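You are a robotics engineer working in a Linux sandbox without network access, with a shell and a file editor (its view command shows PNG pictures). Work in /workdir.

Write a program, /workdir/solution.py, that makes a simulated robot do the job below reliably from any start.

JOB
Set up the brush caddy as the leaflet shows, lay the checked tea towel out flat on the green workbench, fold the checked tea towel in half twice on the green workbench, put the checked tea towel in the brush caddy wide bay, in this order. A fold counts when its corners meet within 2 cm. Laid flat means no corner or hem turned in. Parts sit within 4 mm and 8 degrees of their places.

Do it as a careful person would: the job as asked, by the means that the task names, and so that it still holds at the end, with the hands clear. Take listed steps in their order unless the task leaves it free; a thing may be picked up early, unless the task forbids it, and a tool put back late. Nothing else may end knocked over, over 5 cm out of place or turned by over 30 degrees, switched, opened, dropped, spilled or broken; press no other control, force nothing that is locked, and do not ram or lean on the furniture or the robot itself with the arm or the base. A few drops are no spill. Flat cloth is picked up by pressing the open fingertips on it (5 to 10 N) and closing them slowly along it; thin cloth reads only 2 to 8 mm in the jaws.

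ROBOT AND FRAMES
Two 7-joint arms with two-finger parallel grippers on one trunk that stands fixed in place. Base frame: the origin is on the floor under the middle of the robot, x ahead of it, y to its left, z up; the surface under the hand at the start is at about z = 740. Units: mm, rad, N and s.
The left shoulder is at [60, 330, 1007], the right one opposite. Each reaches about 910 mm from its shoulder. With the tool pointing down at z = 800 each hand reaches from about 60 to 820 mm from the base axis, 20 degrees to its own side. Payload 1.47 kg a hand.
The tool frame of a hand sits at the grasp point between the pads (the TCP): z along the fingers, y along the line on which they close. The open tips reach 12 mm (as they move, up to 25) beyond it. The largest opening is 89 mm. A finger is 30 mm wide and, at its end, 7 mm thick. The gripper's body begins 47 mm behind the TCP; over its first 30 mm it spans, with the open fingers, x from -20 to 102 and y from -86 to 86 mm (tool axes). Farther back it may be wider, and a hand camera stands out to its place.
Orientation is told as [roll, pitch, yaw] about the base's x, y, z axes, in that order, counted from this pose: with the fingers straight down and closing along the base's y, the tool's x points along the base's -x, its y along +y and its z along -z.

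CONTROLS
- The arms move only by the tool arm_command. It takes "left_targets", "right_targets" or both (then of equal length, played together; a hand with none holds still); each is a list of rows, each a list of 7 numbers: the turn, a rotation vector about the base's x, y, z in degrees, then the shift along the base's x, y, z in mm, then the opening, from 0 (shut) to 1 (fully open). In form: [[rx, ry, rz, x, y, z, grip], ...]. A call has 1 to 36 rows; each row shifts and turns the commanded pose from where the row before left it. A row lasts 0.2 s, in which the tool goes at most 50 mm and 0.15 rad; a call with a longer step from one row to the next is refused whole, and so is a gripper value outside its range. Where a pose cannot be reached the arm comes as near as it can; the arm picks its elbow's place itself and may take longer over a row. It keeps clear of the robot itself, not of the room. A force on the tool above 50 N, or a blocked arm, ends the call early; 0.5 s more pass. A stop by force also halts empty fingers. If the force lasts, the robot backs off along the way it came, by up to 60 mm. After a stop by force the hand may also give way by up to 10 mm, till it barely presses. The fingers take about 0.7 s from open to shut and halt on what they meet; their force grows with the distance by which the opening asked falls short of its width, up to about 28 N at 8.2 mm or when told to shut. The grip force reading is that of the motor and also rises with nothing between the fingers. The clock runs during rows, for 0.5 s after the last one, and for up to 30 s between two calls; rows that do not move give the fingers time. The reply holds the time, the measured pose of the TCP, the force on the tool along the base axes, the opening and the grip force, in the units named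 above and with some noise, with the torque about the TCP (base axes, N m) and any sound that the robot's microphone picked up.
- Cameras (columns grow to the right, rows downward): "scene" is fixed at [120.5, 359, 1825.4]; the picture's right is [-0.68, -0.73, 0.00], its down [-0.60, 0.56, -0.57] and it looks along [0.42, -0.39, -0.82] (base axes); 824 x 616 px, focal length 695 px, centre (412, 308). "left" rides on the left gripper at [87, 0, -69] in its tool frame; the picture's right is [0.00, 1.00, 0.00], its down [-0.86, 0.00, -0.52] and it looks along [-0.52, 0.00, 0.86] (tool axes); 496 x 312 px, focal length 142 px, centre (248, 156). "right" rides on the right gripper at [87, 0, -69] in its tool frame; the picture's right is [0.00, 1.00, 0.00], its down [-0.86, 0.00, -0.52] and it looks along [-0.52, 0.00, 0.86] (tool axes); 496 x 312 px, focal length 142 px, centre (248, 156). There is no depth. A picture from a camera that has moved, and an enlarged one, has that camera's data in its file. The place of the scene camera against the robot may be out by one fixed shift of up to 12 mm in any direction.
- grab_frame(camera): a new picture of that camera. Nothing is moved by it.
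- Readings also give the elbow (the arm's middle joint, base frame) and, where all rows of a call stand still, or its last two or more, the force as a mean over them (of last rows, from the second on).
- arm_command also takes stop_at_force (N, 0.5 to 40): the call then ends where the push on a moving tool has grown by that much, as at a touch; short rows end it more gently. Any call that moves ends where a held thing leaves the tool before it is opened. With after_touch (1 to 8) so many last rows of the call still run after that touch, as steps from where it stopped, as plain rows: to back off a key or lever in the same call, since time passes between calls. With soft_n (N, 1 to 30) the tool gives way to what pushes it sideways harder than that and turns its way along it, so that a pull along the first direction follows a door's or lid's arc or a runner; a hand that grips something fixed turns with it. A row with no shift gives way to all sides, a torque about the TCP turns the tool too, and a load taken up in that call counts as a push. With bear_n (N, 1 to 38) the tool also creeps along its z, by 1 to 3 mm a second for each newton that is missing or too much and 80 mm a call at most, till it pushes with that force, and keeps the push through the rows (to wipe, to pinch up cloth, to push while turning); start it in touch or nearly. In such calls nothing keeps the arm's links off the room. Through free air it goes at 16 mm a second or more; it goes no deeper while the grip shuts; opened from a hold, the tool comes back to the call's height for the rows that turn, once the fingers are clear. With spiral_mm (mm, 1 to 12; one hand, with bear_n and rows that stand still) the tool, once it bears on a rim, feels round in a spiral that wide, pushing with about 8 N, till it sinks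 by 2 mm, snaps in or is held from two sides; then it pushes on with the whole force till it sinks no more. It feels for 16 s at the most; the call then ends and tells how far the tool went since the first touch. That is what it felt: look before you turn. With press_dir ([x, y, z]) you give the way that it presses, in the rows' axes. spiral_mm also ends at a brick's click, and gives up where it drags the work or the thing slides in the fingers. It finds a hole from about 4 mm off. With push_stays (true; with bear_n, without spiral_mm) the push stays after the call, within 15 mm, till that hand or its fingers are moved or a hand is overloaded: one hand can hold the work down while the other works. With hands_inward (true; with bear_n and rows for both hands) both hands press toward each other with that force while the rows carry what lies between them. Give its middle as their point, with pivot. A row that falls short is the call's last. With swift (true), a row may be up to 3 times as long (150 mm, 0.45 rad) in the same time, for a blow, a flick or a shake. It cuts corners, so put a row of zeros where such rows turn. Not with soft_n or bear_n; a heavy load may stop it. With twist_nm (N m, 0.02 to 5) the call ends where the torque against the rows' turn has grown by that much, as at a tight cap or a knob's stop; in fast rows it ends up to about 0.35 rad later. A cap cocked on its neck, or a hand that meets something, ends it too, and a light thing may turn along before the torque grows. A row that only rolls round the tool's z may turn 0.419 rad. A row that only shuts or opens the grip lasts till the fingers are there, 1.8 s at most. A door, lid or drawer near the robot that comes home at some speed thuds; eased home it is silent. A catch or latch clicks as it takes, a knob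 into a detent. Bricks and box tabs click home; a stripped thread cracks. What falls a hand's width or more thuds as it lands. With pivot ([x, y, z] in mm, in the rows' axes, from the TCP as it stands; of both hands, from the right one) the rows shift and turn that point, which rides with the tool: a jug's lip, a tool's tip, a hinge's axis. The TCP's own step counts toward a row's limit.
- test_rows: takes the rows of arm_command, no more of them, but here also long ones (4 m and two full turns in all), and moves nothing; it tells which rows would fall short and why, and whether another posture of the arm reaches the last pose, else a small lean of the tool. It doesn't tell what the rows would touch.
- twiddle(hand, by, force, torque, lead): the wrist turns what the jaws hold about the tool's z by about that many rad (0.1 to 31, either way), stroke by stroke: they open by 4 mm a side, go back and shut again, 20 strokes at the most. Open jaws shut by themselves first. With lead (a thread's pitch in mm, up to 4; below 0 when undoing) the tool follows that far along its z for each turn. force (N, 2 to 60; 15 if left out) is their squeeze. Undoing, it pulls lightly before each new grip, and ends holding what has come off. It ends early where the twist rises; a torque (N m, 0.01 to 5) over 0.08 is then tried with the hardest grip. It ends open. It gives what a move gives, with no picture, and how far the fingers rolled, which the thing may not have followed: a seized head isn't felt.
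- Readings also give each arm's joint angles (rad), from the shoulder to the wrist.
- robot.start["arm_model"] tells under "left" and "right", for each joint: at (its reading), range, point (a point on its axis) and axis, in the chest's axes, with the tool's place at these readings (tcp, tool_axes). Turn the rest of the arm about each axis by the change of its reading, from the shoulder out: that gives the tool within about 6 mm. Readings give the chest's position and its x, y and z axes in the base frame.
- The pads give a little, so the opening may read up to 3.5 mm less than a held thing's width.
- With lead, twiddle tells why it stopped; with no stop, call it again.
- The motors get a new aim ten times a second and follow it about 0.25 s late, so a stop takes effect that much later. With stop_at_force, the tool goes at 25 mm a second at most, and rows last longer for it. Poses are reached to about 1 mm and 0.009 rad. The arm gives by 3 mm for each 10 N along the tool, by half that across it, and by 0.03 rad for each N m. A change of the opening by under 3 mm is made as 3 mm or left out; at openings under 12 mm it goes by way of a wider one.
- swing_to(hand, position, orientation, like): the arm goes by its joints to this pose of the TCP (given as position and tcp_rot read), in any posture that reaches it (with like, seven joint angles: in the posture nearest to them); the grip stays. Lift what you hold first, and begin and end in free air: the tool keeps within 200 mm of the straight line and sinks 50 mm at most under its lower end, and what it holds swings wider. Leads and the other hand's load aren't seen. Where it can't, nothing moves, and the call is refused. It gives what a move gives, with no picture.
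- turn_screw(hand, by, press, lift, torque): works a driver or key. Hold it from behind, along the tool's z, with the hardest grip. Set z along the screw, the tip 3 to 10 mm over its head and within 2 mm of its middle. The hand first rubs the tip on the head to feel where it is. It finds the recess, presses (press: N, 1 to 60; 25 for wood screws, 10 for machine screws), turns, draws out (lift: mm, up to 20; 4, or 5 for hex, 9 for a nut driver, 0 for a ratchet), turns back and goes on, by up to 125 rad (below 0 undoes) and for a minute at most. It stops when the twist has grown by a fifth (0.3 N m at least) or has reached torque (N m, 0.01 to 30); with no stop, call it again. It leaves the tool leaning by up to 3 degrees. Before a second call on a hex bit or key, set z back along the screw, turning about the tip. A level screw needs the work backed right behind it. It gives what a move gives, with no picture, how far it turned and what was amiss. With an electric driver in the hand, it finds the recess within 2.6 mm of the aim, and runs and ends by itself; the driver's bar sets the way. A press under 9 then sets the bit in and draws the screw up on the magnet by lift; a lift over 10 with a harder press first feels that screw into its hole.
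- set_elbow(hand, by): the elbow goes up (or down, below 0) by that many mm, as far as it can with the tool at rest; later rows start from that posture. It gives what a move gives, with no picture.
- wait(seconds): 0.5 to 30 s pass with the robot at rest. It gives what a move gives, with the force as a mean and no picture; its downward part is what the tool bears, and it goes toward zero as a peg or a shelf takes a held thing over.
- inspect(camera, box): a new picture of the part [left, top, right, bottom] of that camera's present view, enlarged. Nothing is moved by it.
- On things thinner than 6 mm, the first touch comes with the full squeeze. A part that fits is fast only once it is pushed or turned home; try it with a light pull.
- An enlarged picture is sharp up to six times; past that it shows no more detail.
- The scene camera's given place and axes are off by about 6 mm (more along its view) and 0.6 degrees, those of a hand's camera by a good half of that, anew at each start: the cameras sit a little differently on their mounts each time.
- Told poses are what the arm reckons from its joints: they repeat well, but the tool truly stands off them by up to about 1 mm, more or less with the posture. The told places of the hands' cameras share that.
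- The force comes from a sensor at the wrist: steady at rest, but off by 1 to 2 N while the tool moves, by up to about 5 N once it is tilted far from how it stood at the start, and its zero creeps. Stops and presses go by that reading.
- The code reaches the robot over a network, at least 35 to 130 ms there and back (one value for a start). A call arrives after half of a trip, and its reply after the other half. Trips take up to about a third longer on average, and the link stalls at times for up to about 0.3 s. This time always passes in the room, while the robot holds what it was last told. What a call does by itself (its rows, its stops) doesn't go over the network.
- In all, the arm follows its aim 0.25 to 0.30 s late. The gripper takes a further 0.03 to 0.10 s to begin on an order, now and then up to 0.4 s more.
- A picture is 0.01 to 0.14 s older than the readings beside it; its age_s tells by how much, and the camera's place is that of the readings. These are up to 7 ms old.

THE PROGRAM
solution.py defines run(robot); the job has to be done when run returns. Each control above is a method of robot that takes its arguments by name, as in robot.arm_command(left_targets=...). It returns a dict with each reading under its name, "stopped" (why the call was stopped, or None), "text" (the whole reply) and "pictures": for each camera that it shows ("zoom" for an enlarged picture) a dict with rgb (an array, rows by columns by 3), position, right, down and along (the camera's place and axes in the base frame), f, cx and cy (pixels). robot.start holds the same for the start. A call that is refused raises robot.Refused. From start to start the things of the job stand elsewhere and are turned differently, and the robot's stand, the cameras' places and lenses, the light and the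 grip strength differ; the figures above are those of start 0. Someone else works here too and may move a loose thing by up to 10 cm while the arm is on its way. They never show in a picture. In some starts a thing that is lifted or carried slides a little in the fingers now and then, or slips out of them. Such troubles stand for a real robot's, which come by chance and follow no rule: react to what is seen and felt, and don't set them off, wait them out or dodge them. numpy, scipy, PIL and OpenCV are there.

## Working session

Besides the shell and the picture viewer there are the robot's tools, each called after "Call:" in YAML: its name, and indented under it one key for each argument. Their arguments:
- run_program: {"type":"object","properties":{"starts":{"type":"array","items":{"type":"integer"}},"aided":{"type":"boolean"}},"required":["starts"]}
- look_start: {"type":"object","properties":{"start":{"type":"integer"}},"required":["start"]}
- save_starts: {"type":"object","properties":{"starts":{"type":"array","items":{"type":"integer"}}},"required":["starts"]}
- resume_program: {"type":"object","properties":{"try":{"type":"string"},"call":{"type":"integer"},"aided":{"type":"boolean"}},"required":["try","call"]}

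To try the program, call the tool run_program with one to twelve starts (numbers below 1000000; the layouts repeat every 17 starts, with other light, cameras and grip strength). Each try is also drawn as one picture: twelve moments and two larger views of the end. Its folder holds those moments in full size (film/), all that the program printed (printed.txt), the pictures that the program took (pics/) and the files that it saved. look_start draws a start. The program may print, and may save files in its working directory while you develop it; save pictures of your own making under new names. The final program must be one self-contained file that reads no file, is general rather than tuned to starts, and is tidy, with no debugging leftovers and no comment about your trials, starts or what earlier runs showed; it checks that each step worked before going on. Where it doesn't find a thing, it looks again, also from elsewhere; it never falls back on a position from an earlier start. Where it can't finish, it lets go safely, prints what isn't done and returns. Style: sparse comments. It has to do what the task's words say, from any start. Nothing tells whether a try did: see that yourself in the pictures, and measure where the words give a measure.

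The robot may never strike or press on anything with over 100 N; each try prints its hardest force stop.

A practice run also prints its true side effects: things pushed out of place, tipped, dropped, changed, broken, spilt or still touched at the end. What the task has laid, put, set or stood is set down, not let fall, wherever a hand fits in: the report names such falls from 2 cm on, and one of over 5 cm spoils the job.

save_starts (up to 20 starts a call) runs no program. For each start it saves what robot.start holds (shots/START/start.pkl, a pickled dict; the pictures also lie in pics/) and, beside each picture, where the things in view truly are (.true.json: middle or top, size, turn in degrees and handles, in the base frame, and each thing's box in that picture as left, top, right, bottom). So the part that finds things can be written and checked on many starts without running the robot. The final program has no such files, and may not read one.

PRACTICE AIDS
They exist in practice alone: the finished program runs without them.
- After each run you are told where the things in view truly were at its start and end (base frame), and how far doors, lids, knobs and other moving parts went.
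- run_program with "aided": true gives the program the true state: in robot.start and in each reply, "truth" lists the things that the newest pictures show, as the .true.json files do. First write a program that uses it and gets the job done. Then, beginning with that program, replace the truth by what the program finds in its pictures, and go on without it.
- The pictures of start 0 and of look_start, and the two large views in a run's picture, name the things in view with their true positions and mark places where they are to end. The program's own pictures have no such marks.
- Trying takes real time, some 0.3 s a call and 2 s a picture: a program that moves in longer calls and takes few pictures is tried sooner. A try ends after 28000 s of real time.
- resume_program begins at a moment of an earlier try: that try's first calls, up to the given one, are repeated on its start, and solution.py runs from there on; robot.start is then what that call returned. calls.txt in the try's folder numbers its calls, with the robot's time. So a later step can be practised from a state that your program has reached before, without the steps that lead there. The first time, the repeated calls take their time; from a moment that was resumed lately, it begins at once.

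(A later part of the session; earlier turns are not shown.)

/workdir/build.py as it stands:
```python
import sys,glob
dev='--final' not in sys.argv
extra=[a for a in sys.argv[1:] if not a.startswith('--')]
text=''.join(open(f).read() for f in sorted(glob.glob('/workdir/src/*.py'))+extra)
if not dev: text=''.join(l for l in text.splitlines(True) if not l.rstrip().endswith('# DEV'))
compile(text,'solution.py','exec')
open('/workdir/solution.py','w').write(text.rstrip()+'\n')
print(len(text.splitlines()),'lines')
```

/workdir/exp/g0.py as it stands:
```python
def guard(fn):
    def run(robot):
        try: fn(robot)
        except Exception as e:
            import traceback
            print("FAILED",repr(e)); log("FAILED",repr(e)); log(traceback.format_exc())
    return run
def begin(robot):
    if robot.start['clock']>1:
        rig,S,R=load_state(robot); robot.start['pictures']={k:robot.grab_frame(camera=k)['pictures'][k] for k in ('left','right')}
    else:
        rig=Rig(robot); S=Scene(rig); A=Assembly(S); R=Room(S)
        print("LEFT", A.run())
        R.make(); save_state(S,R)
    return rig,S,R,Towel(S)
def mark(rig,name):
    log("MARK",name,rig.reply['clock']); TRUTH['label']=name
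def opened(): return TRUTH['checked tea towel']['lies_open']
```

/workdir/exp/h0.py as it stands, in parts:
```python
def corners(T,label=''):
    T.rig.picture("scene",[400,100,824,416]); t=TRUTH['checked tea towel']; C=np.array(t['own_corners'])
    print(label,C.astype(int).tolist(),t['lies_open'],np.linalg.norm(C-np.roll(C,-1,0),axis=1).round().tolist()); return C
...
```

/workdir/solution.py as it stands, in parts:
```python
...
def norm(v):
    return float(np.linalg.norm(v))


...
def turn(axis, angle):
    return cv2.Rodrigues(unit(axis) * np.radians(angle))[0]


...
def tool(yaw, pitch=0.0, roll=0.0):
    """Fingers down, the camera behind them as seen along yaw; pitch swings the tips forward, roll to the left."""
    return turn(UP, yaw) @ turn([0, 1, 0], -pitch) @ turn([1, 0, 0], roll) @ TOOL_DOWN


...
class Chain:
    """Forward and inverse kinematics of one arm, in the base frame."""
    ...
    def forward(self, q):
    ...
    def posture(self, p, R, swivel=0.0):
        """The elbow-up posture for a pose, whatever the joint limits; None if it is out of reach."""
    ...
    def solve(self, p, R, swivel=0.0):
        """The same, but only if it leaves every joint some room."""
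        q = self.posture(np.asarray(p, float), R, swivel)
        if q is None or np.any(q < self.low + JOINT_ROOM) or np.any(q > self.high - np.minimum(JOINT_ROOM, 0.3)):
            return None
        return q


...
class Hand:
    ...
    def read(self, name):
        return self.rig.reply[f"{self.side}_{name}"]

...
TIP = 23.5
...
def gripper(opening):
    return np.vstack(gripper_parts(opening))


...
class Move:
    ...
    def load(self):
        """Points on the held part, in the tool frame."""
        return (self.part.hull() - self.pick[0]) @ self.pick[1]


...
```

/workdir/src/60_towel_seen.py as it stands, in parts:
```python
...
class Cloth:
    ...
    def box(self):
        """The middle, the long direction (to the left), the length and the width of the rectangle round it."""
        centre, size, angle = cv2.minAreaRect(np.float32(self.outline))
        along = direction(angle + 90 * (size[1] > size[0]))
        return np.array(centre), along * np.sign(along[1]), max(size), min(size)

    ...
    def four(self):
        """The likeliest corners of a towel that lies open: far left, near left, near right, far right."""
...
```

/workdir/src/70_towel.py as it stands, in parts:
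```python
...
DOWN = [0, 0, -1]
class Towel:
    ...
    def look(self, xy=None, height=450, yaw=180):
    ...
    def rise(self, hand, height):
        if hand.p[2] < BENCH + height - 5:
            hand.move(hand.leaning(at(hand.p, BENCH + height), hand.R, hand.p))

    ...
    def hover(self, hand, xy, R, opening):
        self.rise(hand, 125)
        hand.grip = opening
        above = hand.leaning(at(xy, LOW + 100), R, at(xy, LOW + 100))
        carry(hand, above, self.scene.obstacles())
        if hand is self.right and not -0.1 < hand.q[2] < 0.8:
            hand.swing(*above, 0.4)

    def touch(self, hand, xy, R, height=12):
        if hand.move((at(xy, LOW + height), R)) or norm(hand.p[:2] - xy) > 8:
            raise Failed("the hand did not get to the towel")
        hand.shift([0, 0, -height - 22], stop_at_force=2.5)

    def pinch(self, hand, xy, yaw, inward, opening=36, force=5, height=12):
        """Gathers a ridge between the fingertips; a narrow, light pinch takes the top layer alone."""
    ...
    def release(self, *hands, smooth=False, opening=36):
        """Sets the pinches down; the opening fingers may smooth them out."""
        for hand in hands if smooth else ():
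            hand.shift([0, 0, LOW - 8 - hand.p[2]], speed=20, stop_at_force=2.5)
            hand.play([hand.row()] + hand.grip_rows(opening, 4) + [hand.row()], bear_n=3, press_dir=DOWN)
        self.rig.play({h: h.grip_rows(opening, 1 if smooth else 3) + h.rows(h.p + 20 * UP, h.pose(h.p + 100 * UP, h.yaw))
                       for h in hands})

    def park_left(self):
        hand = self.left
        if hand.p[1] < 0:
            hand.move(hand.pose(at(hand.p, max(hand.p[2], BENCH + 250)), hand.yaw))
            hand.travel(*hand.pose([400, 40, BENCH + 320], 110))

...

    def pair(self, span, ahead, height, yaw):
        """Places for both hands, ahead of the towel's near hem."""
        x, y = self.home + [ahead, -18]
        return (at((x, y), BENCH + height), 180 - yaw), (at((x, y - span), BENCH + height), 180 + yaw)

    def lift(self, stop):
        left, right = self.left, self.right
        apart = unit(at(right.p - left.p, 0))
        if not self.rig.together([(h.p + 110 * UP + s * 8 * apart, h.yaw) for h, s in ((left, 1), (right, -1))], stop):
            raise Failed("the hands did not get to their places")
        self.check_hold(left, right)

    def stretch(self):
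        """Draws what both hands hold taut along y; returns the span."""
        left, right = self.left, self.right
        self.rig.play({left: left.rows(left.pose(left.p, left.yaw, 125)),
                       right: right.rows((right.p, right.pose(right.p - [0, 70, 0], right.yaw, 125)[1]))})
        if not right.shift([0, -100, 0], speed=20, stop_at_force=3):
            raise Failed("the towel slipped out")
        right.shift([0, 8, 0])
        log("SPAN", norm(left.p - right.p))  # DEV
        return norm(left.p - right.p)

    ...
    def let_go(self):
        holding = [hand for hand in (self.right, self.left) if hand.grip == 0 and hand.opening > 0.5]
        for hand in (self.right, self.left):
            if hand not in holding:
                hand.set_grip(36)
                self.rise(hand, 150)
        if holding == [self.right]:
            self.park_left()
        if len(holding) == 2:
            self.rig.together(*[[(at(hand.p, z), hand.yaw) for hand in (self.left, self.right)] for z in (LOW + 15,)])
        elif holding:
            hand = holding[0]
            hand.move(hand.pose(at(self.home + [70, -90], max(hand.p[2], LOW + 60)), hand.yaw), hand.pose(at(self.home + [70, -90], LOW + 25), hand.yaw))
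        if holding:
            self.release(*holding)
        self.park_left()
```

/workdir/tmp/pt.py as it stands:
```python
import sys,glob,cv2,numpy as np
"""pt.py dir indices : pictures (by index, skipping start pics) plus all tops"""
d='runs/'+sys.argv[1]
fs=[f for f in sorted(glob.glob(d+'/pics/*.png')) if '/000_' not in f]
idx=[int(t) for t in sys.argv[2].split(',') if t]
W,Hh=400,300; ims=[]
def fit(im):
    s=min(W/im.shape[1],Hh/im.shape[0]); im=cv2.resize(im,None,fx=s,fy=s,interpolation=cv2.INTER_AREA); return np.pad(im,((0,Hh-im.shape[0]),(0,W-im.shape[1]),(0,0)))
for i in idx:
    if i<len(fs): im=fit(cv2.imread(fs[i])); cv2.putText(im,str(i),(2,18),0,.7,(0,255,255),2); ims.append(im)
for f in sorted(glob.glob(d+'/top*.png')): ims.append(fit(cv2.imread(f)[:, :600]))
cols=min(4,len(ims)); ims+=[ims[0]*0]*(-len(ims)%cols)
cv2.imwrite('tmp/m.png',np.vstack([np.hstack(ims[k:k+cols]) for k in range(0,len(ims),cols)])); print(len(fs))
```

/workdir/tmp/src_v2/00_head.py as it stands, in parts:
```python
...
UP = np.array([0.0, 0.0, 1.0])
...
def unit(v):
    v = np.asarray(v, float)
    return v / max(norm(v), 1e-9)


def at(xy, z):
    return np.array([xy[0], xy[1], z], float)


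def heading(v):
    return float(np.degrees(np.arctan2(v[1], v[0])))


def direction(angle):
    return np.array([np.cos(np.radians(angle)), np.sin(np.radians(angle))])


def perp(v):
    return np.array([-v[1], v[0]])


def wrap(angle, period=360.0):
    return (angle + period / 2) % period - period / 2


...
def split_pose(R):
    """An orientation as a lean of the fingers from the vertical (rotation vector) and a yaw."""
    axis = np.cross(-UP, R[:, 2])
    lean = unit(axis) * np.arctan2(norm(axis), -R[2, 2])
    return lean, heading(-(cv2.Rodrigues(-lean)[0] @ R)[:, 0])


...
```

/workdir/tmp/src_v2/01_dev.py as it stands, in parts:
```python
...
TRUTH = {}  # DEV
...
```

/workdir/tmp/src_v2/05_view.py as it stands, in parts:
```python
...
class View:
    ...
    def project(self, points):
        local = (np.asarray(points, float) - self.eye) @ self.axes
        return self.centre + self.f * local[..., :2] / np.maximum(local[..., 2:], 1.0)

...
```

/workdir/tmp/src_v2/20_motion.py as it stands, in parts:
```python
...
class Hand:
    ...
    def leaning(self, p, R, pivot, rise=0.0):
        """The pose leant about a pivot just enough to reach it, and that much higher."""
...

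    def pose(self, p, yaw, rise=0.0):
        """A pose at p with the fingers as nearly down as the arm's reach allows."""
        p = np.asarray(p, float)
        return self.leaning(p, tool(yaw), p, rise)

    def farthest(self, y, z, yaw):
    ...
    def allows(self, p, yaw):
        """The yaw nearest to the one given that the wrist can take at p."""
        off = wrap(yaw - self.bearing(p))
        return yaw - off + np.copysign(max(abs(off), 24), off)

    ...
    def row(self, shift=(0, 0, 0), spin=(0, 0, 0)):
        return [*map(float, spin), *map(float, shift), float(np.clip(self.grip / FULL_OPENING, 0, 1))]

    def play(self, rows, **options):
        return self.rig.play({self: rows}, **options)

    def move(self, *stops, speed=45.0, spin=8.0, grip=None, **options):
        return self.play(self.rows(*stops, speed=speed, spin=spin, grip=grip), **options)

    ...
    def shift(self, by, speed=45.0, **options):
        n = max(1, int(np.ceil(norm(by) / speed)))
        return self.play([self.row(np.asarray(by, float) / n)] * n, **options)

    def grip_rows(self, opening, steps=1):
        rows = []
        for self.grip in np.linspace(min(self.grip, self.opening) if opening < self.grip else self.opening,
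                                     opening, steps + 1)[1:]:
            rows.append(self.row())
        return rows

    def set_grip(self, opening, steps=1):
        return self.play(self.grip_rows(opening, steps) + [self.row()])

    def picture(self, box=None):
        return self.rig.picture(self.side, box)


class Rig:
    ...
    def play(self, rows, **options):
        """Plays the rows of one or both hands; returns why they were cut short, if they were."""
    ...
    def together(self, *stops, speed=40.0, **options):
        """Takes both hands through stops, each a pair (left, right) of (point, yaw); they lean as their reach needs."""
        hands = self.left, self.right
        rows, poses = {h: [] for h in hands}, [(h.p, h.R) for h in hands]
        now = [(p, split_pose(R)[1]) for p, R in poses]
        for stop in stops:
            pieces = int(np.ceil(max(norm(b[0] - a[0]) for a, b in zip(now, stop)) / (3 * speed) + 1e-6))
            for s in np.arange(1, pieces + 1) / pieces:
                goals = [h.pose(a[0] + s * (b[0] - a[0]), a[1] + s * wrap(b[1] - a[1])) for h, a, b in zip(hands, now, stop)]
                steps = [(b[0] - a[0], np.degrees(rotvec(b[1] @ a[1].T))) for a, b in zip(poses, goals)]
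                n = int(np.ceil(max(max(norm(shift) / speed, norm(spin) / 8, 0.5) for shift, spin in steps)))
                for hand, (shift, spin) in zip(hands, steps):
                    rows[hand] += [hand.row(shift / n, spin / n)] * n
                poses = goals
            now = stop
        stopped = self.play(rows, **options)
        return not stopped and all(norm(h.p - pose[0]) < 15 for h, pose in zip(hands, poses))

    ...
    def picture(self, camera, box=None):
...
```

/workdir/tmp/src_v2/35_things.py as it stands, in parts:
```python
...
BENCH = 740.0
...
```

View /workdir/tmp/m.png

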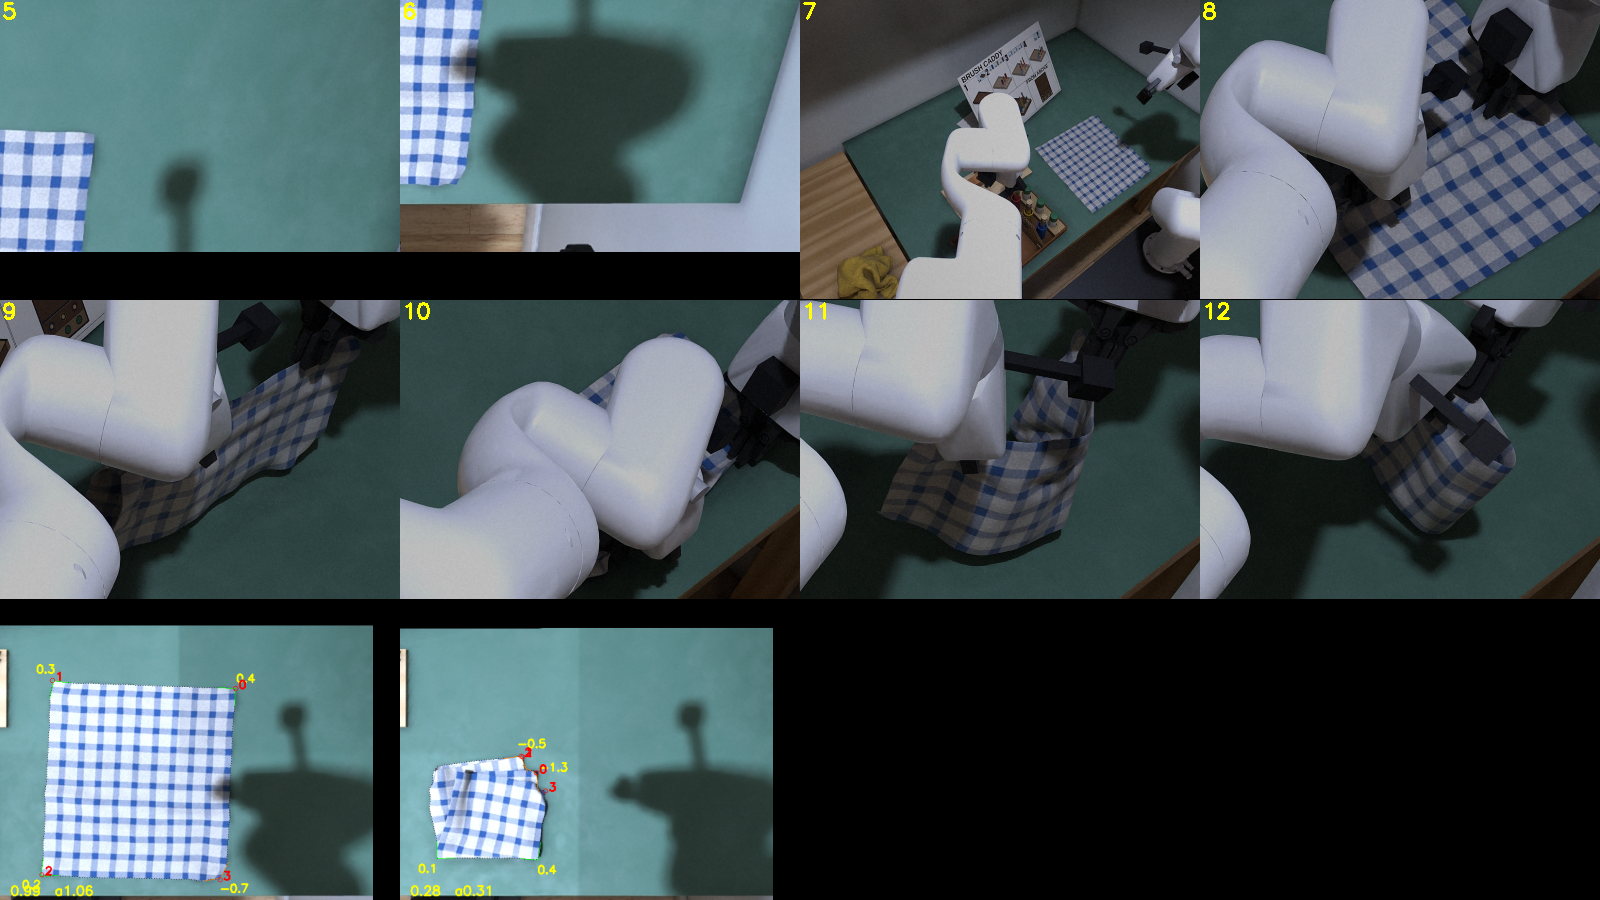

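```bash
cd /workdir && for r in 064 066 067 068 070; do echo == $r; cat runs/${r}_start8/printed.txt | cut -c1-200; tail -12 runs/${r}_start8/solution.py | grep -v "^def\|^@" | tail -8 | cut -c1-330; ls runs/${r}_start8/pics/*.png | wc -l; done; for s in 0 1 2 6 12 13; do grep -A40 "MARK fold2" runs/049_start$s/log.txt | grep "PINCH\|AIR\|TOWEL" | head -3 | cut -c1-200; done
```

```text
== 064
start [[473, -541, 741], [474, -246, 743], [468, -240, 745], [444, -513, 742]] 0.52 [295.0, 9.0, 274.0, 40.0]
3.6 [ 344.9 -393.6  775.8]
pinched [[455, -527, 741], [453, -259, 744], [448, -253, 745], [430, -496, 743]] 0.43 [268.0, 8.0, 244.0, 40.0]
air [[403, -397, 783], [396, -373, 788], [385, -390, 775], [406, -397, 811]] 0.1 [25.0, 24.0, 42.0, 28.0]
beyond [[219, -538, 640], [247, -485, 679], [255, -446, 670], [213, -531, 664]] 0.11 [72.0, 41.0, 95.0, 26.0]
drawn [[225, -499, 728], [262, -456, 741], [271, -449, 741], [254, -487, 744]] 0.2 [58.0, 11.0, 42.0, 35.0]
laid [[331, -515, 741], [362, -468, 741], [369, -460, 742], [367, -498, 747]] 0.2 [56.0, 11.0, 38.0, 40.0]
done [[330, -519, 741], [361, -468, 741], [369, -461, 741], [365, -499, 746]] 0.23 [60.0, 11.0, 39.0, 41.0]
[[ 0. 60. 70. 41.]
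 [60.  0. 11. 32.]
 [70. 11.  0. 39.]
 [41. 32. 39.  0.]]
    H.move(at(H.p,BENCH+215),speed=25); corners(T,'air')
    L.travel(*L.leaning(at([400,-130],BENCH+230),tool(-100,45),at([400,-130],BENCH+230))); side(T,H.p-[-50,0,90]); T.park_left()
    x=S.front-25; y=-450
    H.move((at([x+40,y],BENCH+215),tool(YAW)),at([x,y],BENCH+215),at([x,y],BENCH+60),speed=20,spin=5); corners(T,'beyond')
    H.move(at([x+50,y],BENCH+45),at([x+140,y],BENCH+40),speed=15); corners(T,'drawn')
    H.move(at([x+230,y],BENCH+36),(at([x+250,y],BENCH+8)-TIP*tool(YAW,0,ROLL)[:,2],tool(YAW,0,ROLL)),speed=15); corners(T,'laid'); zoom(H,H.p+grid([-150,50],[-100,100],-20),5)
    H.set_grip(24,3); H.move(H.p-25*H.R[:,2],H.p+100*UP,speed=25); C=corners(T,'done'); print(np.linalg.norm(C[:,None]-C,axis=-1).round()); T.look()
D,OPEN,YAW,ROLL=28,66,90,30
16
== 066
start [[473, -541, 741], [474, -246, 743], [468, -240, 745], [444, -513, 742]] 0.52 [295.0, 9.0, 274.0, 40.0]
7.6 [ 341.2 -394.   776. ]
pinched [[451, -530, 741], [445, -256, 745], [441, -249, 744], [427, -498, 742]] 0.43 [274.0, 8.0, 249.0, 40.0]
released [[454, -537, 741], [447, -253, 745], [443, -247, 745], [430, -506, 743]] 0.46 [284.0, 7.0, 259.0, 39.0]
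9.6 [ 397.2 -394.1  767.2]
pinched [[459, -506, 741], [451, -276, 745], [447, -269, 745], [435, -478, 743]] 0.37 [230.0, 8.0, 209.0, 37.0]
air [[464, -691, 824], [440, -685, 805], [400, -562, 741], [331, -686, 758]] 0.16 [31.0, 144.0, 143.0, 149.0]
laid [[469, -533, 752], [443, -556, 747], [394, -503, 744], [341, -595, 751]] 0.24 [35.0, 72.0, 106.0, 142.0]
done [[470, -533, 752], [443, -556, 742], [394, -504, 744], [341, -597, 751]] 0.26 [37.0, 71.0, 107.0, 144.0]
[[  0.  37.  82. 144.]
 [ 37.   0.  71. 110.]
 [ 82.  71.   0. 107.]
 [144. 110. 107.   0.]]
    C=corners(T,'done'); print(np.linalg.norm(C[:,None]-C,axis=-1).round())
    rig,S,R,T=begin(robot); L,H=T.left,T.right
    C=corners(T,'start')[:,:2]; mid=(C[0]+C[1])/2
    T.pinch(H,mid-[156-24,0],180,np.zeros(2),62,8,20); print(H.opening,H.p); H.shift(20*UP); corners(T,'pinched'); ridge(T)
    H.shift(-28*UP); H.set_grip(50,3); H.shift(50*UP,speed=20); corners(T,'released'); H.grip=66; H.move(at(mid-[78,0],H.p[2])); ridge(T)
    T.touch(H,mid-[78,0],tool(180),20); ridge(T)
    H.play([H.row()]*2+H.grip_rows(0,9)+[H.row()],bear_n=9,press_dir=DOWN); print(H.opening,H.p); ridge(T); corners(T,'pinched')
    lay2(T); T.look()
18
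== 067
start [[473, -541, 741], [474, -246, 743], [468, -240, 745], [444, -513, 742]] 0.52 [295.0, 9.0, 274.0, 40.0]
78 44 8 1.9 [ 396.8 -393.2  766.8]
pinched [[471, -525, 741], [472, -262, 741], [468, -245, 746], [444, -509, 745]] 0.45 [263.0, 18.0, 265.0, 32.0]
opened [[475, -533, 741], [476, -258, 741], [470, -242, 746], [445, -514, 745]] 0.49 [275.0, 18.0, 273.0, 36.0]
78 44 14 6.5 [ 401.  -396.8  766.9]
pinched [[474, -528, 741], [476, -264, 741], [471, -246, 747], [445, -512, 745]] 0.45 [264.0, 20.0, 267.0, 33.0]
opened [[475, -530, 741], [479, -263, 741], [473, -244, 746], [446, -514, 747]] 0.48 [267.0, 21.0, 271.0, 34.0]
62 44 8 3.1 [ 383.5 -396.5  766.9]
pinched [[470, -522, 741], [474, -275, 741], [467, -256, 746], [442, -509, 747]] 0.43 [247.0, 21.0, 254.0, 31.0]
opened [[476, -532, 741], [478, -266, 741], [471, -247, 745], [447, -519, 748]] 0.48 [266.0, 21.0, 273.0, 33.0]
50 44 8 3.1 [ 372.2 -398.9  766.9]
pinched [[469, -524, 741], [470, -274, 741], [463, -254, 746], [440, -511, 747]] 0.43 [250.0, 22.0, 258.0, 32.0]
opened [[476, -531, 741], [478, -268, 741], [471, -247, 745], [447, -520, 748]] 0.48 [263.0, 22.0, 274.0, 32.0]
62 48 14 3.1 [ 386.8 -400.6  766.8]
pinched [[475, -522, 741], [474, -278, 741], [467, -257, 746], [446, -511, 748]] 0.42 [244.0, 23.0, 255.0, 32.0]
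opened [[479, -529, 741], [479, -270, 741], [472, -249, 746], [450, -519, 749]] 0.48 [259.0, 23.0, 271.0, 32.0]
38 44 8 3.1 [ 362.4 -400.   767. ]
pinched [[472, -527, 741], [472, -275, 741], [464, -254, 745], [443, -515, 748]] 0.42 [252.0, 23.0, 262.0, 32.0]
opened [[480, -531, 741], [480, -270, 741], [474, -248, 746], [451, -521, 749]] 0.48 [261.0, 23.0, 274.0, 32.0]
    R=tool(180); T.hover(H,mid-[78,0],R,44)
    for d,o,f in ((78,44,8),(78,44,14),(62,44,8),(50,44,8),(62,48,14),(38,44,8)):
        H.grip=o; T.touch(H,mid-[156-d,0],R,20)
        H.play([H.row()]*2+H.grip_rows(0,7)+[H.row()],bear_n=f,press_dir=DOWN); print(d,o,f,H.opening,H.p); ridge(T); corners(T,'pinched')
        if 3.1<H.opening<5: break
        H.play([H.row()]+H.grip_rows(o,6)+[H.row()],bear_n=f,press_dir=DOWN); H.shift(25*UP); C=corners(T,'opened')[:,:2]; mid=(C[0]+C[1])/2
    else: return
    lay2(T); T.look()
22
== 068
start [[473, -541, 741], [474, -246, 743], [468, -240, 745], [444, -513, 742]] 0.52 [295.0, 9.0, 274.0, 40.0]
26 46 6 5.5 [ 344.8 -394.4  767.4]
pinched [[455, -533, 741], [459, -248, 745], [454, -242, 745], [431, -501, 743]] 0.46 [285.0, 8.0, 260.0, 40.0]
opened [[455, -531, 741], [457, -242, 745], [452, -236, 745], [431, -500, 743]] 0.47 [289.0, 8.0, 265.0, 39.0]
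76 44 8 11.2 [ 395.  -394.2  767.4]
pinched [[452, -517, 741], [458, -254, 744], [452, -248, 745], [430, -487, 743]] 0.42 [263.0, 9.0, 240.0, 37.0]
air [[486, -665, 812], [467, -683, 790], [408, -591, 746], [368, -670, 748]] 0.15 [34.0, 118.0, 89.0, 134.0]
laid [[494, -549, 741], [493, -566, 750], [423, -585, 741], [347, -617, 760]] 0.31 [19.0, 73.0, 85.0, 163.0]
done [[494, -549, 741], [493, -566, 750], [423, -585, 741], [347, -617, 760]] 0.31 [19.0, 73.0, 85.0, 163.0]
[[  0.  19.  80. 163.]
 [ 19.   0.  73. 155.]
 [ 80.  73.   0.  85.]
 [163. 155.  85.   0.]]
    C=corners(T,'start')[:,:2]; mid=(C[0]+C[1])/2
    R=tool(180); T.hover(H,mid-[130,0],R,44)
    for d,o,f in ((26,46,6),(76,44,8)):
        H.grip=o; H.move(at(mid-[156-d,0],LOW+32)); T.touch(H,mid-[156-d,0],R,20)
        H.play([H.row()]*2+H.grip_rows(0,7)+[H.row()],bear_n=f,press_dir=DOWN); print(d,o,f,H.opening,H.p); ridge(T); corners(T,'pinched')
        if d>70: break
        H.shift(4*UP); H.set_grip(30,2); H.shift(34*UP); corners(T,'opened')
    lay2(T); T.look()
16
== 070
start [[473, -541, 741], [474, -246, 743], [468, -240, 745], [444, -513, 742]] 0.52 [295.0, 9.0, 274.0, 40.0]
at 60 [[469, -532, 741], [473, -256, 743], [467, -249, 746], [443, -503, 743]] 0.46 [276.0, 10.0, 255.0, 39.0]
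at 32 [[468, -518, 741], [472, -270, 743], [466, -263, 746], [443, -489, 743]] 0.41 [248.0, 10.0, 227.0, 38.0]
at 14 [[468, -511, 741], [470, -277, 743], [466, -263, 746], [443, -482, 743]] 0.39 [234.0, 15.0, 220.0, 38.0]
12.0 [ 389.4 -392.9  767.6]
pinched [[469, -509, 741], [469, -279, 743], [466, -263, 746], [443, -480, 743]] 0.38 [230.0, 17.0, 218.0, 39.0]
air [[494, -703, 823], [474, -643, 828], [465, -644, 802], [463, -699, 835]] 0.09 [63.0, 28.0, 64.0, 33.0]
7.6
laid [[484, -551, 743], [462, -518, 741], [488, -549, 741], [462, -528, 753]] 0.21 [40.0, 40.0, 36.0, 33.0]
done [[487, -552, 741], [462, -518, 741], [489, -550, 741], [462, -530, 752]] 0.23 [42.0, 42.0, 35.0, 35.0]
[[ 0. 42.  3. 35.]
 [42.  0. 42. 16.]
 [ 3. 42.  0. 35.]
 [35. 16. 35.  0.]]
    hand.play(rows+hand.grip_rows(0)+[hand.row()]*2,bear_n=force,press_dir=DOWN); print('scoop',hand.opening,hand.p)
    rig,S,R,T=begin(robot); L,H=T.left,T.right
    C=corners(T,'start')[:,:2]; mid=(C[0]+C[1])/2+[0,2]
    R=tool(180); xy=mid-[156-68,0]; T.hover(H,xy,R,FULL_OPENING); T.touch(H,xy,R,20)
    for o in (60,32,14):
        H.play([H.row()]+H.grip_rows(o,4)+[H.row()],bear_n=10,press_dir=DOWN,push_stays=True); ridge(T); corners(T,'at %d'%o)
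    H.play(H.grip_rows(0,2)+[H.row()],bear_n=10,press_dir=DOWN); print(H.opening,H.p); ridge(T); corners(T,'pinched')
    lay2(T); T.look()
19
PINCH right [397.5, -407.5] -179.5 0.0 3.6 27.6 766.9
AIR [400.3, 40.3, 1059.5] [413.9, -689.9, 964.6] 35.5 3.6
TOWEL [[476, -672, 834], [450, -638, 836], [460, -651, 807], [479, -659, 840]] 0.08 977.0 [43.0, 33.0, 39.0, 15.0]
PINCH right [389.0, -416.1] -179.79 0.0 8.8 10.8 766.9
AIR [399.9, 39.8, 1061.4] [414.9, -689.8, 965.2] 36.4 8.4
TOWEL [[466, -673, 793], [450, -651, 802], [490, -702, 834], [470, -694, 820]] 0.07 974.0 [29.0, 72.0, 26.0, 34.0]
PINCH right [378.2, -400.5] 180.0 0.0 10.8 23.1 767.3
AIR [400.0, 39.5, 1060.6] [393.0, -690.4, 965.4] 35.7 10.8
TOWEL [[445, -705, 828], [458, -693, 825], [365, -591, 742], [352, -716, 741]] 0.14 969.0 [18.0, 161.0, 126.0, 128.0]
PINCH right [389.2, -405.8] -179.8 0.0 4.0 27.9 766.8
AIR [400.9, 39.0, 1060.4] [415.7, -691.5, 966.0] 36.4 4.0
TOWEL [[487, -710, 832], [484, -687, 833], [485, -672, 806], [480, -672, 815]] 0.07 976.0 [23.0, 31.0, 10.0, 42.0]
PINCH right [390.0, -418.8] -179.73 0.0 11.6 27.8 767.3
AIR [400.4, 39.1, 1060.3] [414.9, -690.7, 964.3] 36.5 11.3
TOWEL [[475, -726, 835], [476, -702, 832], [476, -672, 801], [472, -662, 805]] 0.08 969.0 [24.0, 43.0, 11.0, 71.0]
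PINCH right [427.5, -413.9] 179.83 0.0 9.6 27.5 767.0
AIR [399.8, 39.8, 1059.4] [454.7, -690.5, 965.2] 36.4 9.2
TOWEL [[513, -714, 829], [387, -692, 749], [451, -601, 741], [522, -657, 793]] 0.15 964.0 [151.0, 112.0, 104.0, 68.0]
```

```bash
cd /workdir && cat > tmp/ik1.py <<'E'
import pickle,glob,numpy as np,sys,os
os.chdir('/workdir/tmp')
src=open('/workdir/solution.py').read(); exec(src.split('def guard')[0])
for f in sorted(glob.glob('/workdir/tmp/state_*.pkl')):
    d=pickle.load(open(f,'rb')); print(f[-12:],round(d['front']),round(d['left_edge']),end=' | ')
st=pickle.load(open('/workdir/shots/8/start.pkl','rb'))
L,H=Chain(st,'left'),Chain(st,'right'); print(); print(L.low,L.high); print(H.forward(H.zero)[2].round())
def seg(P,a,b):
    t=np.clip((P-a)@(b-a)/((b-a)@(b-a)+1e-9),0,1); return np.linalg.norm(P-a-t[:,None]*(b-a),axis=1).min()
for x in (180,230):
 for yl in (-263,-220):
  for z in (110,290):
    for phi in (0,20,40):
        out=[]
        for ch,y,yaw in ((L,yl,90),(H,yl-260,270)):
            R=turn([0,1,0],phi)@tool(yaw); p=np.array([x,y,740+z])-TIP*R[:,2]; q=ch.posture(p,R); out.append((p,R,q,ch.solve(p,R) is not None))
        if out[0][2] is None or out[1][2] is None: print(x,yl,z,phi,'none'); continue
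        J=H.forward(out[1][2])[2]; G=out[0][0]+gripper(0)@out[0][1].T; JL=L.forward(out[0][2])[2]
        G=np.vstack([G]); col=seg(G,J[1]-[0,0,300],J[1]); up=seg(G,J[1],J[3]); fo=seg(G,J[3],J[5])
        FA=np.linspace(JL[3],JL[5],10)
        print(x,yl,z,phi,out[0][3],out[1][3],'L',out[0][2].round(1),'R',out[1][2].round(1),'col %d up %d fo %d | Lfore-up %d'%(col,up,fo,min(seg(FA,J[1],J[3]),seg(FA,J[3],J[5]))))
E
python3 tmp/ik1.py
```

```text
/state_0.pkl 255 298 | /state_1.pkl 207 250 | state_10.pkl 207 196 | state_12.pkl 204 346 | state_13.pkl 300 247 | state_14.pkl 300 196 | state_15.pkl 204 196 | /state_2.pkl 204 247 | /state_3.pkl 207 247 | /state_4.pkl 252 346 | /state_5.pkl 252 148 | /state_6.pkl 207 247 | /state_7.pkl 252 298 | /state_8.pkl 252 298 | /state_9.pkl 204 247 | 
[-3.05433 -2.02458 -3.05433 -0.05236 -3.05433 -1.65806 -3.05433] [3.05433 2.05949 3.05433 3.15905 3.05433 3.10669 3.05433]
[[  60. -330. 1007.]
 [  60. -330. 1007.]
 [   7. -429. 1278.]
 [  46. -399. 1296.]
 [ 315. -173. 1319.]
 [ 315. -173. 1319.]
 [ 371. -123. 1222.]]
180 -263 110 0 True False L [ 1.4  0.5  0.   1.6 -0.   1.  -0.2] R [-1.  -0.8 -0.   3.  -0.   1.  -2.6] col 73 up 73 fo 101 | Lfore-up 164
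180 -263 110 20 True True L [ 1.3  0.6 -0.   1.4  0.4  1.2 -0.5] R [-0.9 -0.5  0.1  2.8 -0.2  1.1 -2.2] col 102 up 117 fo 150 | Lfore-up 226
180 -263 110 40 True True L [ 1.1  0.8 -0.   1.2  0.6  1.5 -0.6] R [-0.8 -0.2  0.2  2.6 -0.4  1.3 -2. ] col 125 up 147 fo 184 | Lfore-up 267
180 -263 290 0 True True L [ 1.4  0.5  0.   1.1 -0.   1.5 -0.2] R [-1.  -0.9 -0.   2.5 -0.   1.5 -2.6] col 121 up 98 fo 87 | Lfore-up 168
180 -263 290 20 True True L [ 1.2  0.6 -0.   1.   0.3  1.7 -0.3] R [-0.9 -0.7  0.1  2.4 -0.2  1.7 -2.4] col 127 up 121 fo 125 | Lfore-up 213
180 -263 290 40 True True L [ 1.1  0.8 -0.   0.8  0.7  1.9 -0.4] R [-0.7 -0.4  0.1  2.2 -0.3  1.9 -2.2] col 128 up 127 fo 148 | Lfore-up 253
180 -220 110 0 True False L [ 1.4  0.4  0.   1.8 -0.   1.  -0.2] R [-0.9 -1.  -0.   3.1 -0.   1.1 -2.5] col 95 up 97 fo 116 | Lfore-up 199
180 -220 110 20 True False L [ 1.2  0.5 -0.   1.6  0.4  1.1 -0.5] R [-0.8 -0.6  0.1  2.9 -0.2  1.2 -2.2] col 123 up 134 fo 164 | Lfore-up 244
180 -220 110 40 True True L [ 1.1  0.7 -0.   1.5  0.6  1.4 -0.7] R [-0.6 -0.2  0.1  2.6 -0.3  1.4 -1.9] col 148 up 164 fo 192 | Lfore-up 275
180 -220 290 0 True True L [ 1.4  0.3  0.   1.4 -0.   1.4 -0.2] R [-0.9 -1.  -0.   2.5 -0.   1.6 -2.5] col 139 up 117 fo 112 | Lfore-up 203
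180 -220 290 20 True True L [ 1.2  0.4 -0.1  1.3  0.3  1.6 -0.4] R [-0.8 -0.8  0.1  2.4 -0.2  1.8 -2.3] col 150 up 141 fo 144 | Lfore-up 237
180 -220 290 40 True True L [ 1.1  0.6 -0.1  1.1  0.6  1.8 -0.5] R [-0.6 -0.5  0.1  2.3 -0.3  1.9 -2.1] col 151 up 150 fo 164 | Lfore-up 265
230 -263 110 0 True False L [ 1.3  0.6  0.   1.5 -0.   1.1 -0.3] R [-0.8 -0.7 -0.   2.9 -0.   0.9 -2.4] col 120 up 120 fo 132 | Lfore-up 209
230 -263 110 20 True True L [ 1.2  0.7 -0.   1.3  0.3  1.3 -0.5] R [-0.7 -0.4  0.1  2.7 -0.2  1.1 -2.1] col 149 up 163 fo 169 | Lfore-up 253
230 -263 110 40 True True L [ 1.   0.9 -0.   1.   0.6  1.6 -0.6] R [-0.6 -0.   0.1  2.4 -0.3  1.4 -1.9] col 172 up 191 fo 192 | Lfore-up 279
230 -263 290 0 True True L [ 1.3  0.5  0.   1.  -0.   1.5 -0.3] R [-0.8 -0.8 -0.   2.4 -0.   1.5 -2.4] col 154 up 146 fo 122 | Lfore-up 206
230 -263 290 20 True True L [ 1.2  0.8 -0.   0.7  0.3  1.8 -0.4] R [-0.7 -0.5  0.1  2.3 -0.2  1.7 -2.2] col 173 up 166 fo 151 | Lfore-up 242
230 -263 290 40 none
230 -220 110 0 True False L [ 1.3  0.4  0.   1.7 -0.   1.  -0.3] R [-0.7 -0.8 -0.   3.  -0.   1.  -2.3] col 137 up 137 fo 149 | Lfore-up 241
230 -220 110 20 True True L [ 1.2  0.6 -0.   1.5  0.4  1.2 -0.6] R [-0.6 -0.4  0.1  2.7 -0.2  1.2 -2. ] col 165 up 175 fo 180 | Lfore-up 266
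230 -220 110 40 True True L [ 1.   0.8 -0.   1.3  0.6  1.5 -0.7] R [-0.5 -0.1  0.1  2.5 -0.3  1.4 -1.9] col 190 up 204 fo 199 | Lfore-up 284
230 -220 290 0 True True L [ 1.3  0.4  0.   1.3 -0.   1.5 -0.3] R [-0.7 -0.9 -0.   2.5 -0.   1.5 -2.3] col 170 up 163 fo 145 | Lfore-up 236
230 -220 290 20 True True L [ 1.2  0.5 -0.   1.1  0.3  1.7 -0.5] R [-0.6 -0.6  0.1  2.3 -0.1  1.7 -2.1] col 190 up 184 fo 168 | Lfore-up 260
230 -220 290 40 True True L [ 1.   0.7 -0.   0.9  0.6  1.9 -0.5] R [-0.5 -0.3  0.1  2.2 -0.3  1.9 -2. ] col 192 up 191 fo 181 | Lfore-up 281
```

```bash
cd /workdir && cp -r src tmp/src_v3 && grep -l "slipped" runs/04[89]_*/log.txt | wc -l; grep -h "TROUBLE" runs/04[89]_*/log.txt | sort | uniq -c; python3 - <<'E'
import re
p='src/20_motion.py'; s=open(p).read()
s=s.replace('''    def pose(self, p, yaw, rise=0.0):
        """A pose at p with the fingers as nearly down as the arm's reach allows."""
        p = np.asarray(p, float)
        return self.leaning(p, tool(yaw), p, rise)
''','''    def pose(self, p, yaw, back=0.0, rise=0.0):
        """A pose at p with the fingers down, or swung back toward the robot, as nearly as the arm's reach allows."""
        p = np.asarray(p, float)
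        return self.leaning(p, turn([0, 1, 0], back) @ tool(yaw), p, rise)
''')
s=s.replace('''each a pair (left, right) of (point, yaw); they lean as their reach needs."""''','''each a pair (left, right) of (point, yaw, back)."""''')
s=s.replace('''now = [(p, split_pose(R)[1]) for p, R in poses]''','''now = [(p, split_pose(R)[1], max(0.0, -np.degrees(np.arcsin(R[0, 2])))) for p, R in poses]''')
s=s.replace('''goals = [h.pose(a[0] + s * (b[0] - a[0]), a[1] + s * wrap(b[1] - a[1])) for h, a, b in zip(hands, now, stop)]''','''goals = [h.pose(a[0] + s * (b[0] - a[0]), a[1] + s * wrap(b[1] - a[1]), a[2] + s * (b[2] - a[2]))
                         for h, a, b in zip(hands, now, stop)]''')
open(p,'w').write(s)
p='src/70_towel.py'; s=open(p).read()
s=s.replace(", 125))",", rise=125))").replace("right.yaw, 125)","right.yaw, rise=125)")
s=s.replace("self.rise(hand, rise=125))","self.rise(hand, 125))")
s=s.replace('''def pair(self, span, ahead, height, yaw):''','''def pair(self, span, ahead, height, yaw, back=0):''')
s=s.replace('''(at((x, y), BENCH + height), 180 - yaw), (at((x, y - span), BENCH + height), 180 + yaw)''','''(at((x, y), BENCH + height), 180 - yaw, back), (at((x, y - span), BENCH + height), 180 + yaw, back)''')
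s=s.replace("8 * apart, h.yaw)","8 * apart, h.yaw, 0)").replace("[(at(hand.p, z), hand.yaw)","[(at(hand.p, z), hand.yaw, 0)")
open(p,'w').write(s)
E
grep -n "125\|\.pose(" src/*.py | cut -c1-190
```

```text
2
      3 TROUBLE no blue tube is in sight and in reach
      1 TROUBLE no corner came free
      8 TROUBLE not all parts are in sight
      1 TROUBLE the fingers missed the towel
      1 TROUBLE the handle does not go in
      1 TROUBLE the paste stick slipped out
      5 TROUBLE the towel is out of reach
      1 TROUBLE the towel slipped out
src/20_motion.py:69:        while x > 300 and not self.reaches(*self.pose([x, y, z], yaw)):
src/20_motion.py:213:                goals = [h.pose(a[0] + s * (b[0] - a[0]), a[1] + s * wrap(b[1] - a[1]), a[2] + s * (b[2] - a[2]))
src/35_things.py:228:    BAY, SLOT, PEGS, HOLES = -55.0, 46.0, 76.0, 125.0
src/35_things.py:230:    HOLE_RIMS = joined(*[ring(np.array([125.0, v, 28.0]), 13.9, 24, -1) for v in ROW])
src/35_things.py:236:             (125, 0, 26, 96, 28), (76, 0, 11, 72, 22), (46, 89, 8, 7, 42), (46, -89, 8, 7, 42))
src/70_towel.py:50:        self.rise(hand, 125)
src/70_towel.py:86:        self.rig.play({h: h.grip_rows(opening, 1 if smooth else 3) + h.rows(h.p + 20 * UP, h.pose(h.p + 100 * UP, h.yaw))
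src/70_towel.py:92:            hand.move(hand.pose(at(hand.p, max(hand.p[2], BENCH + 250)), hand.yaw))
src/70_towel.py:93:            hand.travel(*hand.pose([400, 40, BENCH + 320], 110))
src/70_towel.py:117:        self.rig.play({left: left.rows(left.pose(left.p, left.yaw, rise=125)),
src/70_towel.py:118:                       right: right.rows((right.p, right.pose(right.p - [0, 70, 0], right.yaw, rise=125)[1]))})
src/70_towel.py:130:        hand.move(at(hand.p, BENCH + 200), hand.pose(at(end - 330 * way, BENCH + 440), 105, rise=125))
src/70_towel.py:133:        hand.move(hand.pose(at(end - 420 * way, BENCH + 430), 105), hand.pose(at(end - 370 * way, BENCH + 385), 105),
src/70_towel.py:134:                  hand.pose(at(end - 30 * way, LOW + 25), 105), hand.pose(at(end, LOW + 4), 105), speed=40)
src/70_towel.py:146:        self.rig.play({hand: hand.rows(hand.pose(hand.p, hand.yaw, rise=125)) for hand in (self.left, self.right)})
src/70_towel.py:192:        self.rig.play({h: h.rows(h.p + 25 * UP, h.pose(h.p + 100 * UP, h.yaw)) for h in strokes})
src/70_towel.py:308:        hand.move(at(bay + 72 * away, floor + 125), at(bay + 55 * away, floor + 90), at(bay - 8 * away, floor + 26), at(bay - 18 * away, floor + 14), speed=15)
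src/70_towel.py:328:            hand.move(hand.pose(at(self.home + [70, -90], max(hand.p[2], LOW + 60)), hand.yaw), hand.pose(at(self.home + [70, -90], LOW + 25), hand.yaw))
```

```bash
cd /workdir && cat > exp/u1.py <<'E'
def shot(T,label,p=None,half=130):
    if not hasattr(T,'view'): T.view=T.rig.picture('scene')
    u=T.view.project(np.array(T.right.p-[0,0,80] if p is None else p,float)); u=np.clip(u,[half,half*.75],[824-half,616-half*.75]); T.rig.picture('scene',[u[0]-half,u[1]-half*.75,u[0]+half,u[1]+half*.75])
    t=TRUTH['checked tea towel']; C=np.array(t['own_corners']); D=np.linalg.norm(C[:,None]-C,axis=-1)
    print(label,C.astype(int).tolist(),t['lies_open'],D[np.triu_indices(4,1)].round().astype(int).tolist(),T.left.opening,T.right.opening); return C
def over_edge(T,span,length,yaw=90):
    edge=T.scene.front-T.home[0]-14; P=lambda a,h,b:T.pair(span,a,h,yaw,b)
    print(T.rig.together(P(edge+60,length+65,20),P(edge,length+62,25),speed=25)); shot(T,'out')
    print(T.rig.together(P(edge,80,25),speed=30)); shot(T,'down')
    print(T.rig.together(P(edge+70,55,15),P(length,42,0),P(length+12,31,0),speed=25)); shot(T,'laid')
def fold1(T,corners):
    left, right = (corners[0] + corners[1]) / 2, (corners[2] + corners[3]) / 2
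    across = unit(right - left)
    T.pinch(T.right, right - 17 * across, heading(across), -across, 42, 6)
    T.pinch(T.left, left + 17 * across, heading(-across), across, 42, 6)
    T.lift(T.pair(norm(right - left) - 60, 150, 205, 90))
    span = T.stretch(); shot(T,'hung')
    over_edge(T,span,140)
    T.release(T.right, T.left); T.park_left(); shot(T,'fold1')
def grab2(T,xy,yaw,tries):
    H=T.right; R=tool(yaw); T.hover(H,xy,R,tries[0][0])
    for o,f,d in tries:
        H.grip=o; T.touch(H,xy+d*direction(yaw),R,20)
        H.play([H.row()]*2+H.grip_rows(0,int(o/7))+[H.row()],bear_n=f,press_dir=DOWN); a=H.opening; H.shift(12*UP); shot(T,'pinch %s %.1f'%((o,f,d),a))
        if 2.9<H.opening<4.5: return True
        H.shift(-12*UP); H.play([H.row()]+H.grip_rows(o,int(o/9))+[H.row()],bear_n=f,press_dir=DOWN); H.shift(30*UP)
def fold2(T,cl,yaw=270):
    H=T.right; centre, along, _, _ = cl.box()
    if not grab2(T,centre,heading(perp(along)),[(50,9,0),(50,9,-12),(88,10,0),(50,9,-12),(50,9,10),(88,10,0)]): return
    H.move(at(H.p,BENCH+110),speed=20); shot(T,'part'); H.picture()
    x,y=T.scene.front-14,-480; P=lambda x,z,b:H.pose([x,y,BENCH+z],yaw,b)
    H.move(at(H.p,BENCH+200),P(x+60,200,20),P(x,195,25),speed=20,spin=5); shot(T,'out')
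    H.move(P(x,80,25),speed=20); shot(T,'down'); H.picture()
    H.move(P(x+70,55,20),P(x+180,42,20),P(x+195,30,20),speed=20); shot(T,'laid')
    H.set_grip(24,3); H.move(H.p-25*H.R[:,2],H.p+100*UP,speed=25); shot(T,'fold2')
E
cat > exp/h1.py <<'E'
@guard
def run(robot):
    rig,S,R,T=begin(robot)
    cl=T.look(); C=np.array([c.tip for c in cl.four()])
    fold1(T,C); cl=T.look(); fold2(T,cl); T.look()
E
python3 build.py exp/g0.py exp/h0.py exp/u1.py exp/h1.py
```

```text
2281 lines
```

Call:
resume_program:
  try: "060_start8"
  call: 449
  aided: true

```text
start 8: the program ran to its end; ended at 770 s after 68 calls; force stops 0; side effects: none; picture: runs/073_start8/film.png
truly, at the start (base frame, mm): brush caddy middle [382.0, -82.0, 760.0], turned -86.0 degrees; caddy handle middle [631.0, -110.0, 791.0], turned -90.0 degrees; red tube middle [543.0, 17.0, 783.0], turned -90.0 degrees; red stencil brush middle [597.0, -33.0, 811.0], turned -90.0 degrees; paste stick middle [589.0, -85.0, 787.0], turned 156.0 degrees; yellow tube middle [543.0, -33.0, 783.0], turned -90.0 degrees; yellow stencil brush middle [597.0, 67.0, 811.0], turned -90.0 degrees; paste stick middle [553.0, -138.0, 787.0], turned -90.0 degrees; blue tube middle [703.0, 74.0, 754.0], turned -96.0 degrees; blue stencil brush middle [597.0, 17.0, 811.0], turned -90.0 degrees; paste stick middle [567.0, -261.0, 781.0], turned 5.0 degrees; checked tea towel middle [468.0, -439.0, 761.0], its own corners [[432.0, -319.0, 741.0], [421.0, -436.0, 741.0], [453.0, -550.0, 741.0], [480.0, -382.0, 742.0]], 20% lying open; green workbench top [648.0, -298.0, 740.0], turned -90.0 degrees; brush caddy wide bay top [379.0, -27.0, 748.0], turned -86.0 degrees; small yellow t-shirt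 middle [519.0, 437.0, 772.0], its own corners (two of the hem, then the upper outer ends) [[428.0, 407.0, 746.0], [515.0, 399.0, 742.0], [593.0, 366.0, 743.0], [487.0, 532.0, 741.0]], the middle of its top edge [608.0, 483.0, 747.0], 23% lying open; brush board middle [583.0, -58.0, 758.0], turned -90.0 degrees
truly, at the end (base frame, mm): brush caddy middle [380.0, 19.0, 760.0], turned -87.0 degrees; caddy handle middle [382.0, -28.0, 793.0], turned -177.0 degrees; red tube middle [444.0, -55.0, 785.0], turned 137.0 degrees; red stencil brush middle [440.0, -55.0, 827.0], turned -75.0 degrees; paste stick middle [326.0, -108.0, 789.0], turned 81.0 degrees; yellow tube middle [384.0, -57.0, 785.0], turned -14.0 degrees; yellow stencil brush middle [382.0, -53.0, 827.0], turned -120.0 degrees; paste stick middle [448.0, -102.0, 789.0], turned -165.0 degrees; blue tube middle [324.0, -60.0, 785.0], turned -145.0 degrees; blue stencil brush middle [321.0, -57.0, 827.0], turned -106.0 degrees; paste stick middle [386.0, -106.0, 789.0], turned -85.0 degrees; checked tea towel middle [365.0, -466.0, 747.0], its own corners [[267.0, -507.0, 741.0], [268.0, -502.0, 752.0], [277.0, -529.0, 741.0], [334.0, -495.0, 750.0]], 27% lying open; green workbench top [648.0, -298.0, 740.0], turned -90.0 degrees; brush caddy wide bay top [377.0, 73.0, 748.0], turned -87.0 degrees; brush board middle [583.0, -41.0, 758.0], turned -90.0 degrees
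hung [[434, -543, 778], [441, -254, 784], [436, -242, 779], [440, -520, 789]] 0.08 [289, 301, 26, 14, 266, 278] 2.4 2.4
True
out [[234, -541, 778], [227, -250, 778], [229, -240, 780], [238, -519, 793]] 0.1 [291, 301, 27, 10, 270, 279] 2.4 2.4
True
down [[222, -542, 655], [214, -251, 656], [216, -240, 657], [227, -519, 670]] 0.09 [291, 302, 28, 11, 269, 280] 2.4 2.4
True
laid [[296, -542, 748], [293, -247, 743], [294, -241, 744], [296, -523, 743]] 0.49 [295, 301, 20, 6, 276, 282] 2.4 2.4
fold1 [[297, -542, 749], [293, -247, 743], [294, -241, 744], [296, -523, 743]] 0.52 [295, 301, 20, 6, 276, 282] 36.4 36.4
pinch (50, 9, 0) 3.1 [[318, -527, 750], [305, -255, 743], [306, -252, 744], [315, -509, 744]] 0.42 [272, 275, 19, 3, 254, 257] 36.4 3.1
part [[345, -496, 747], [311, -297, 742], [312, -293, 743], [340, -477, 743]] 0.29 [202, 206, 20, 4, 182, 186] 36.4 3.1
out [[232, -489, 756], [189, -494, 762], [207, -522, 767], [234, -507, 789]] 0.1 [44, 43, 38, 34, 54, 38] 36.4 3.1
down [[233, -495, 642], [197, -498, 645], [207, -522, 652], [228, -502, 716]] 0.11 [36, 39, 74, 27, 78, 70] 36.4 3.1
laid [[269, -507, 741], [269, -502, 751], [278, -529, 741], [335, -494, 750]] 0.26 [11, 24, 68, 30, 66, 67] 36.4 3.1
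fold2 [[267, -507, 741], [268, -502, 752], [277, -529, 741], [334, -495, 750]] 0.27 [12, 24, 69, 31, 66, 67] 36.4 24.0
```

```bash
cd /workdir; python3 tmp/pt.py 073_start8 5,7,8,9,14,15,16,17,18,19,20,21,22; grep -n "leant\|meet\|stopped" runs/073_start8/log.txt | cut -c1-200 | tail
```

```text
29
8:   . 696.4 rt9 r 1 [431.1, -529.3, 766.0] y-92 l0 j3 0.2 F [0.5, 0.1, 1.5] g 42.0 0.3 {'stop_at_force': 2.5} stopped in row 1 (right hand): the force on the tool changed by as much as was asked; the
16:   . 707.9 rt31 l 1 [437.6, -276.1, 765.9] y88 l3 j3 0.4 F [0.4, 0.5, 0.7] g 41.5 0.1 {'stop_at_force': 2.5} stopped in row 1 (left hand): the force on the tool changed by as much as was asked; the
24:   . 718.6 rt56 r 5 [434.5, -529.2, 944.4] y-90 l0 j3 0.2 F [0.4, 2.4, -0.1] g 2.4 27.4 {'stop_at_force': 3} stopped in row 3 (right hand): the force on the tool changed by as much as was asked; th
45:   . 744.0 rt101 r 1 [369.8, -390.9, 765.4] y-180 l0 j3 0.6 F [0.6, 0.3, 1.3] g 49.9 0.1 {'stop_at_force': 2.5} stopped in row 1 (right hand): the force on the tool changed by as much as was asked;
```

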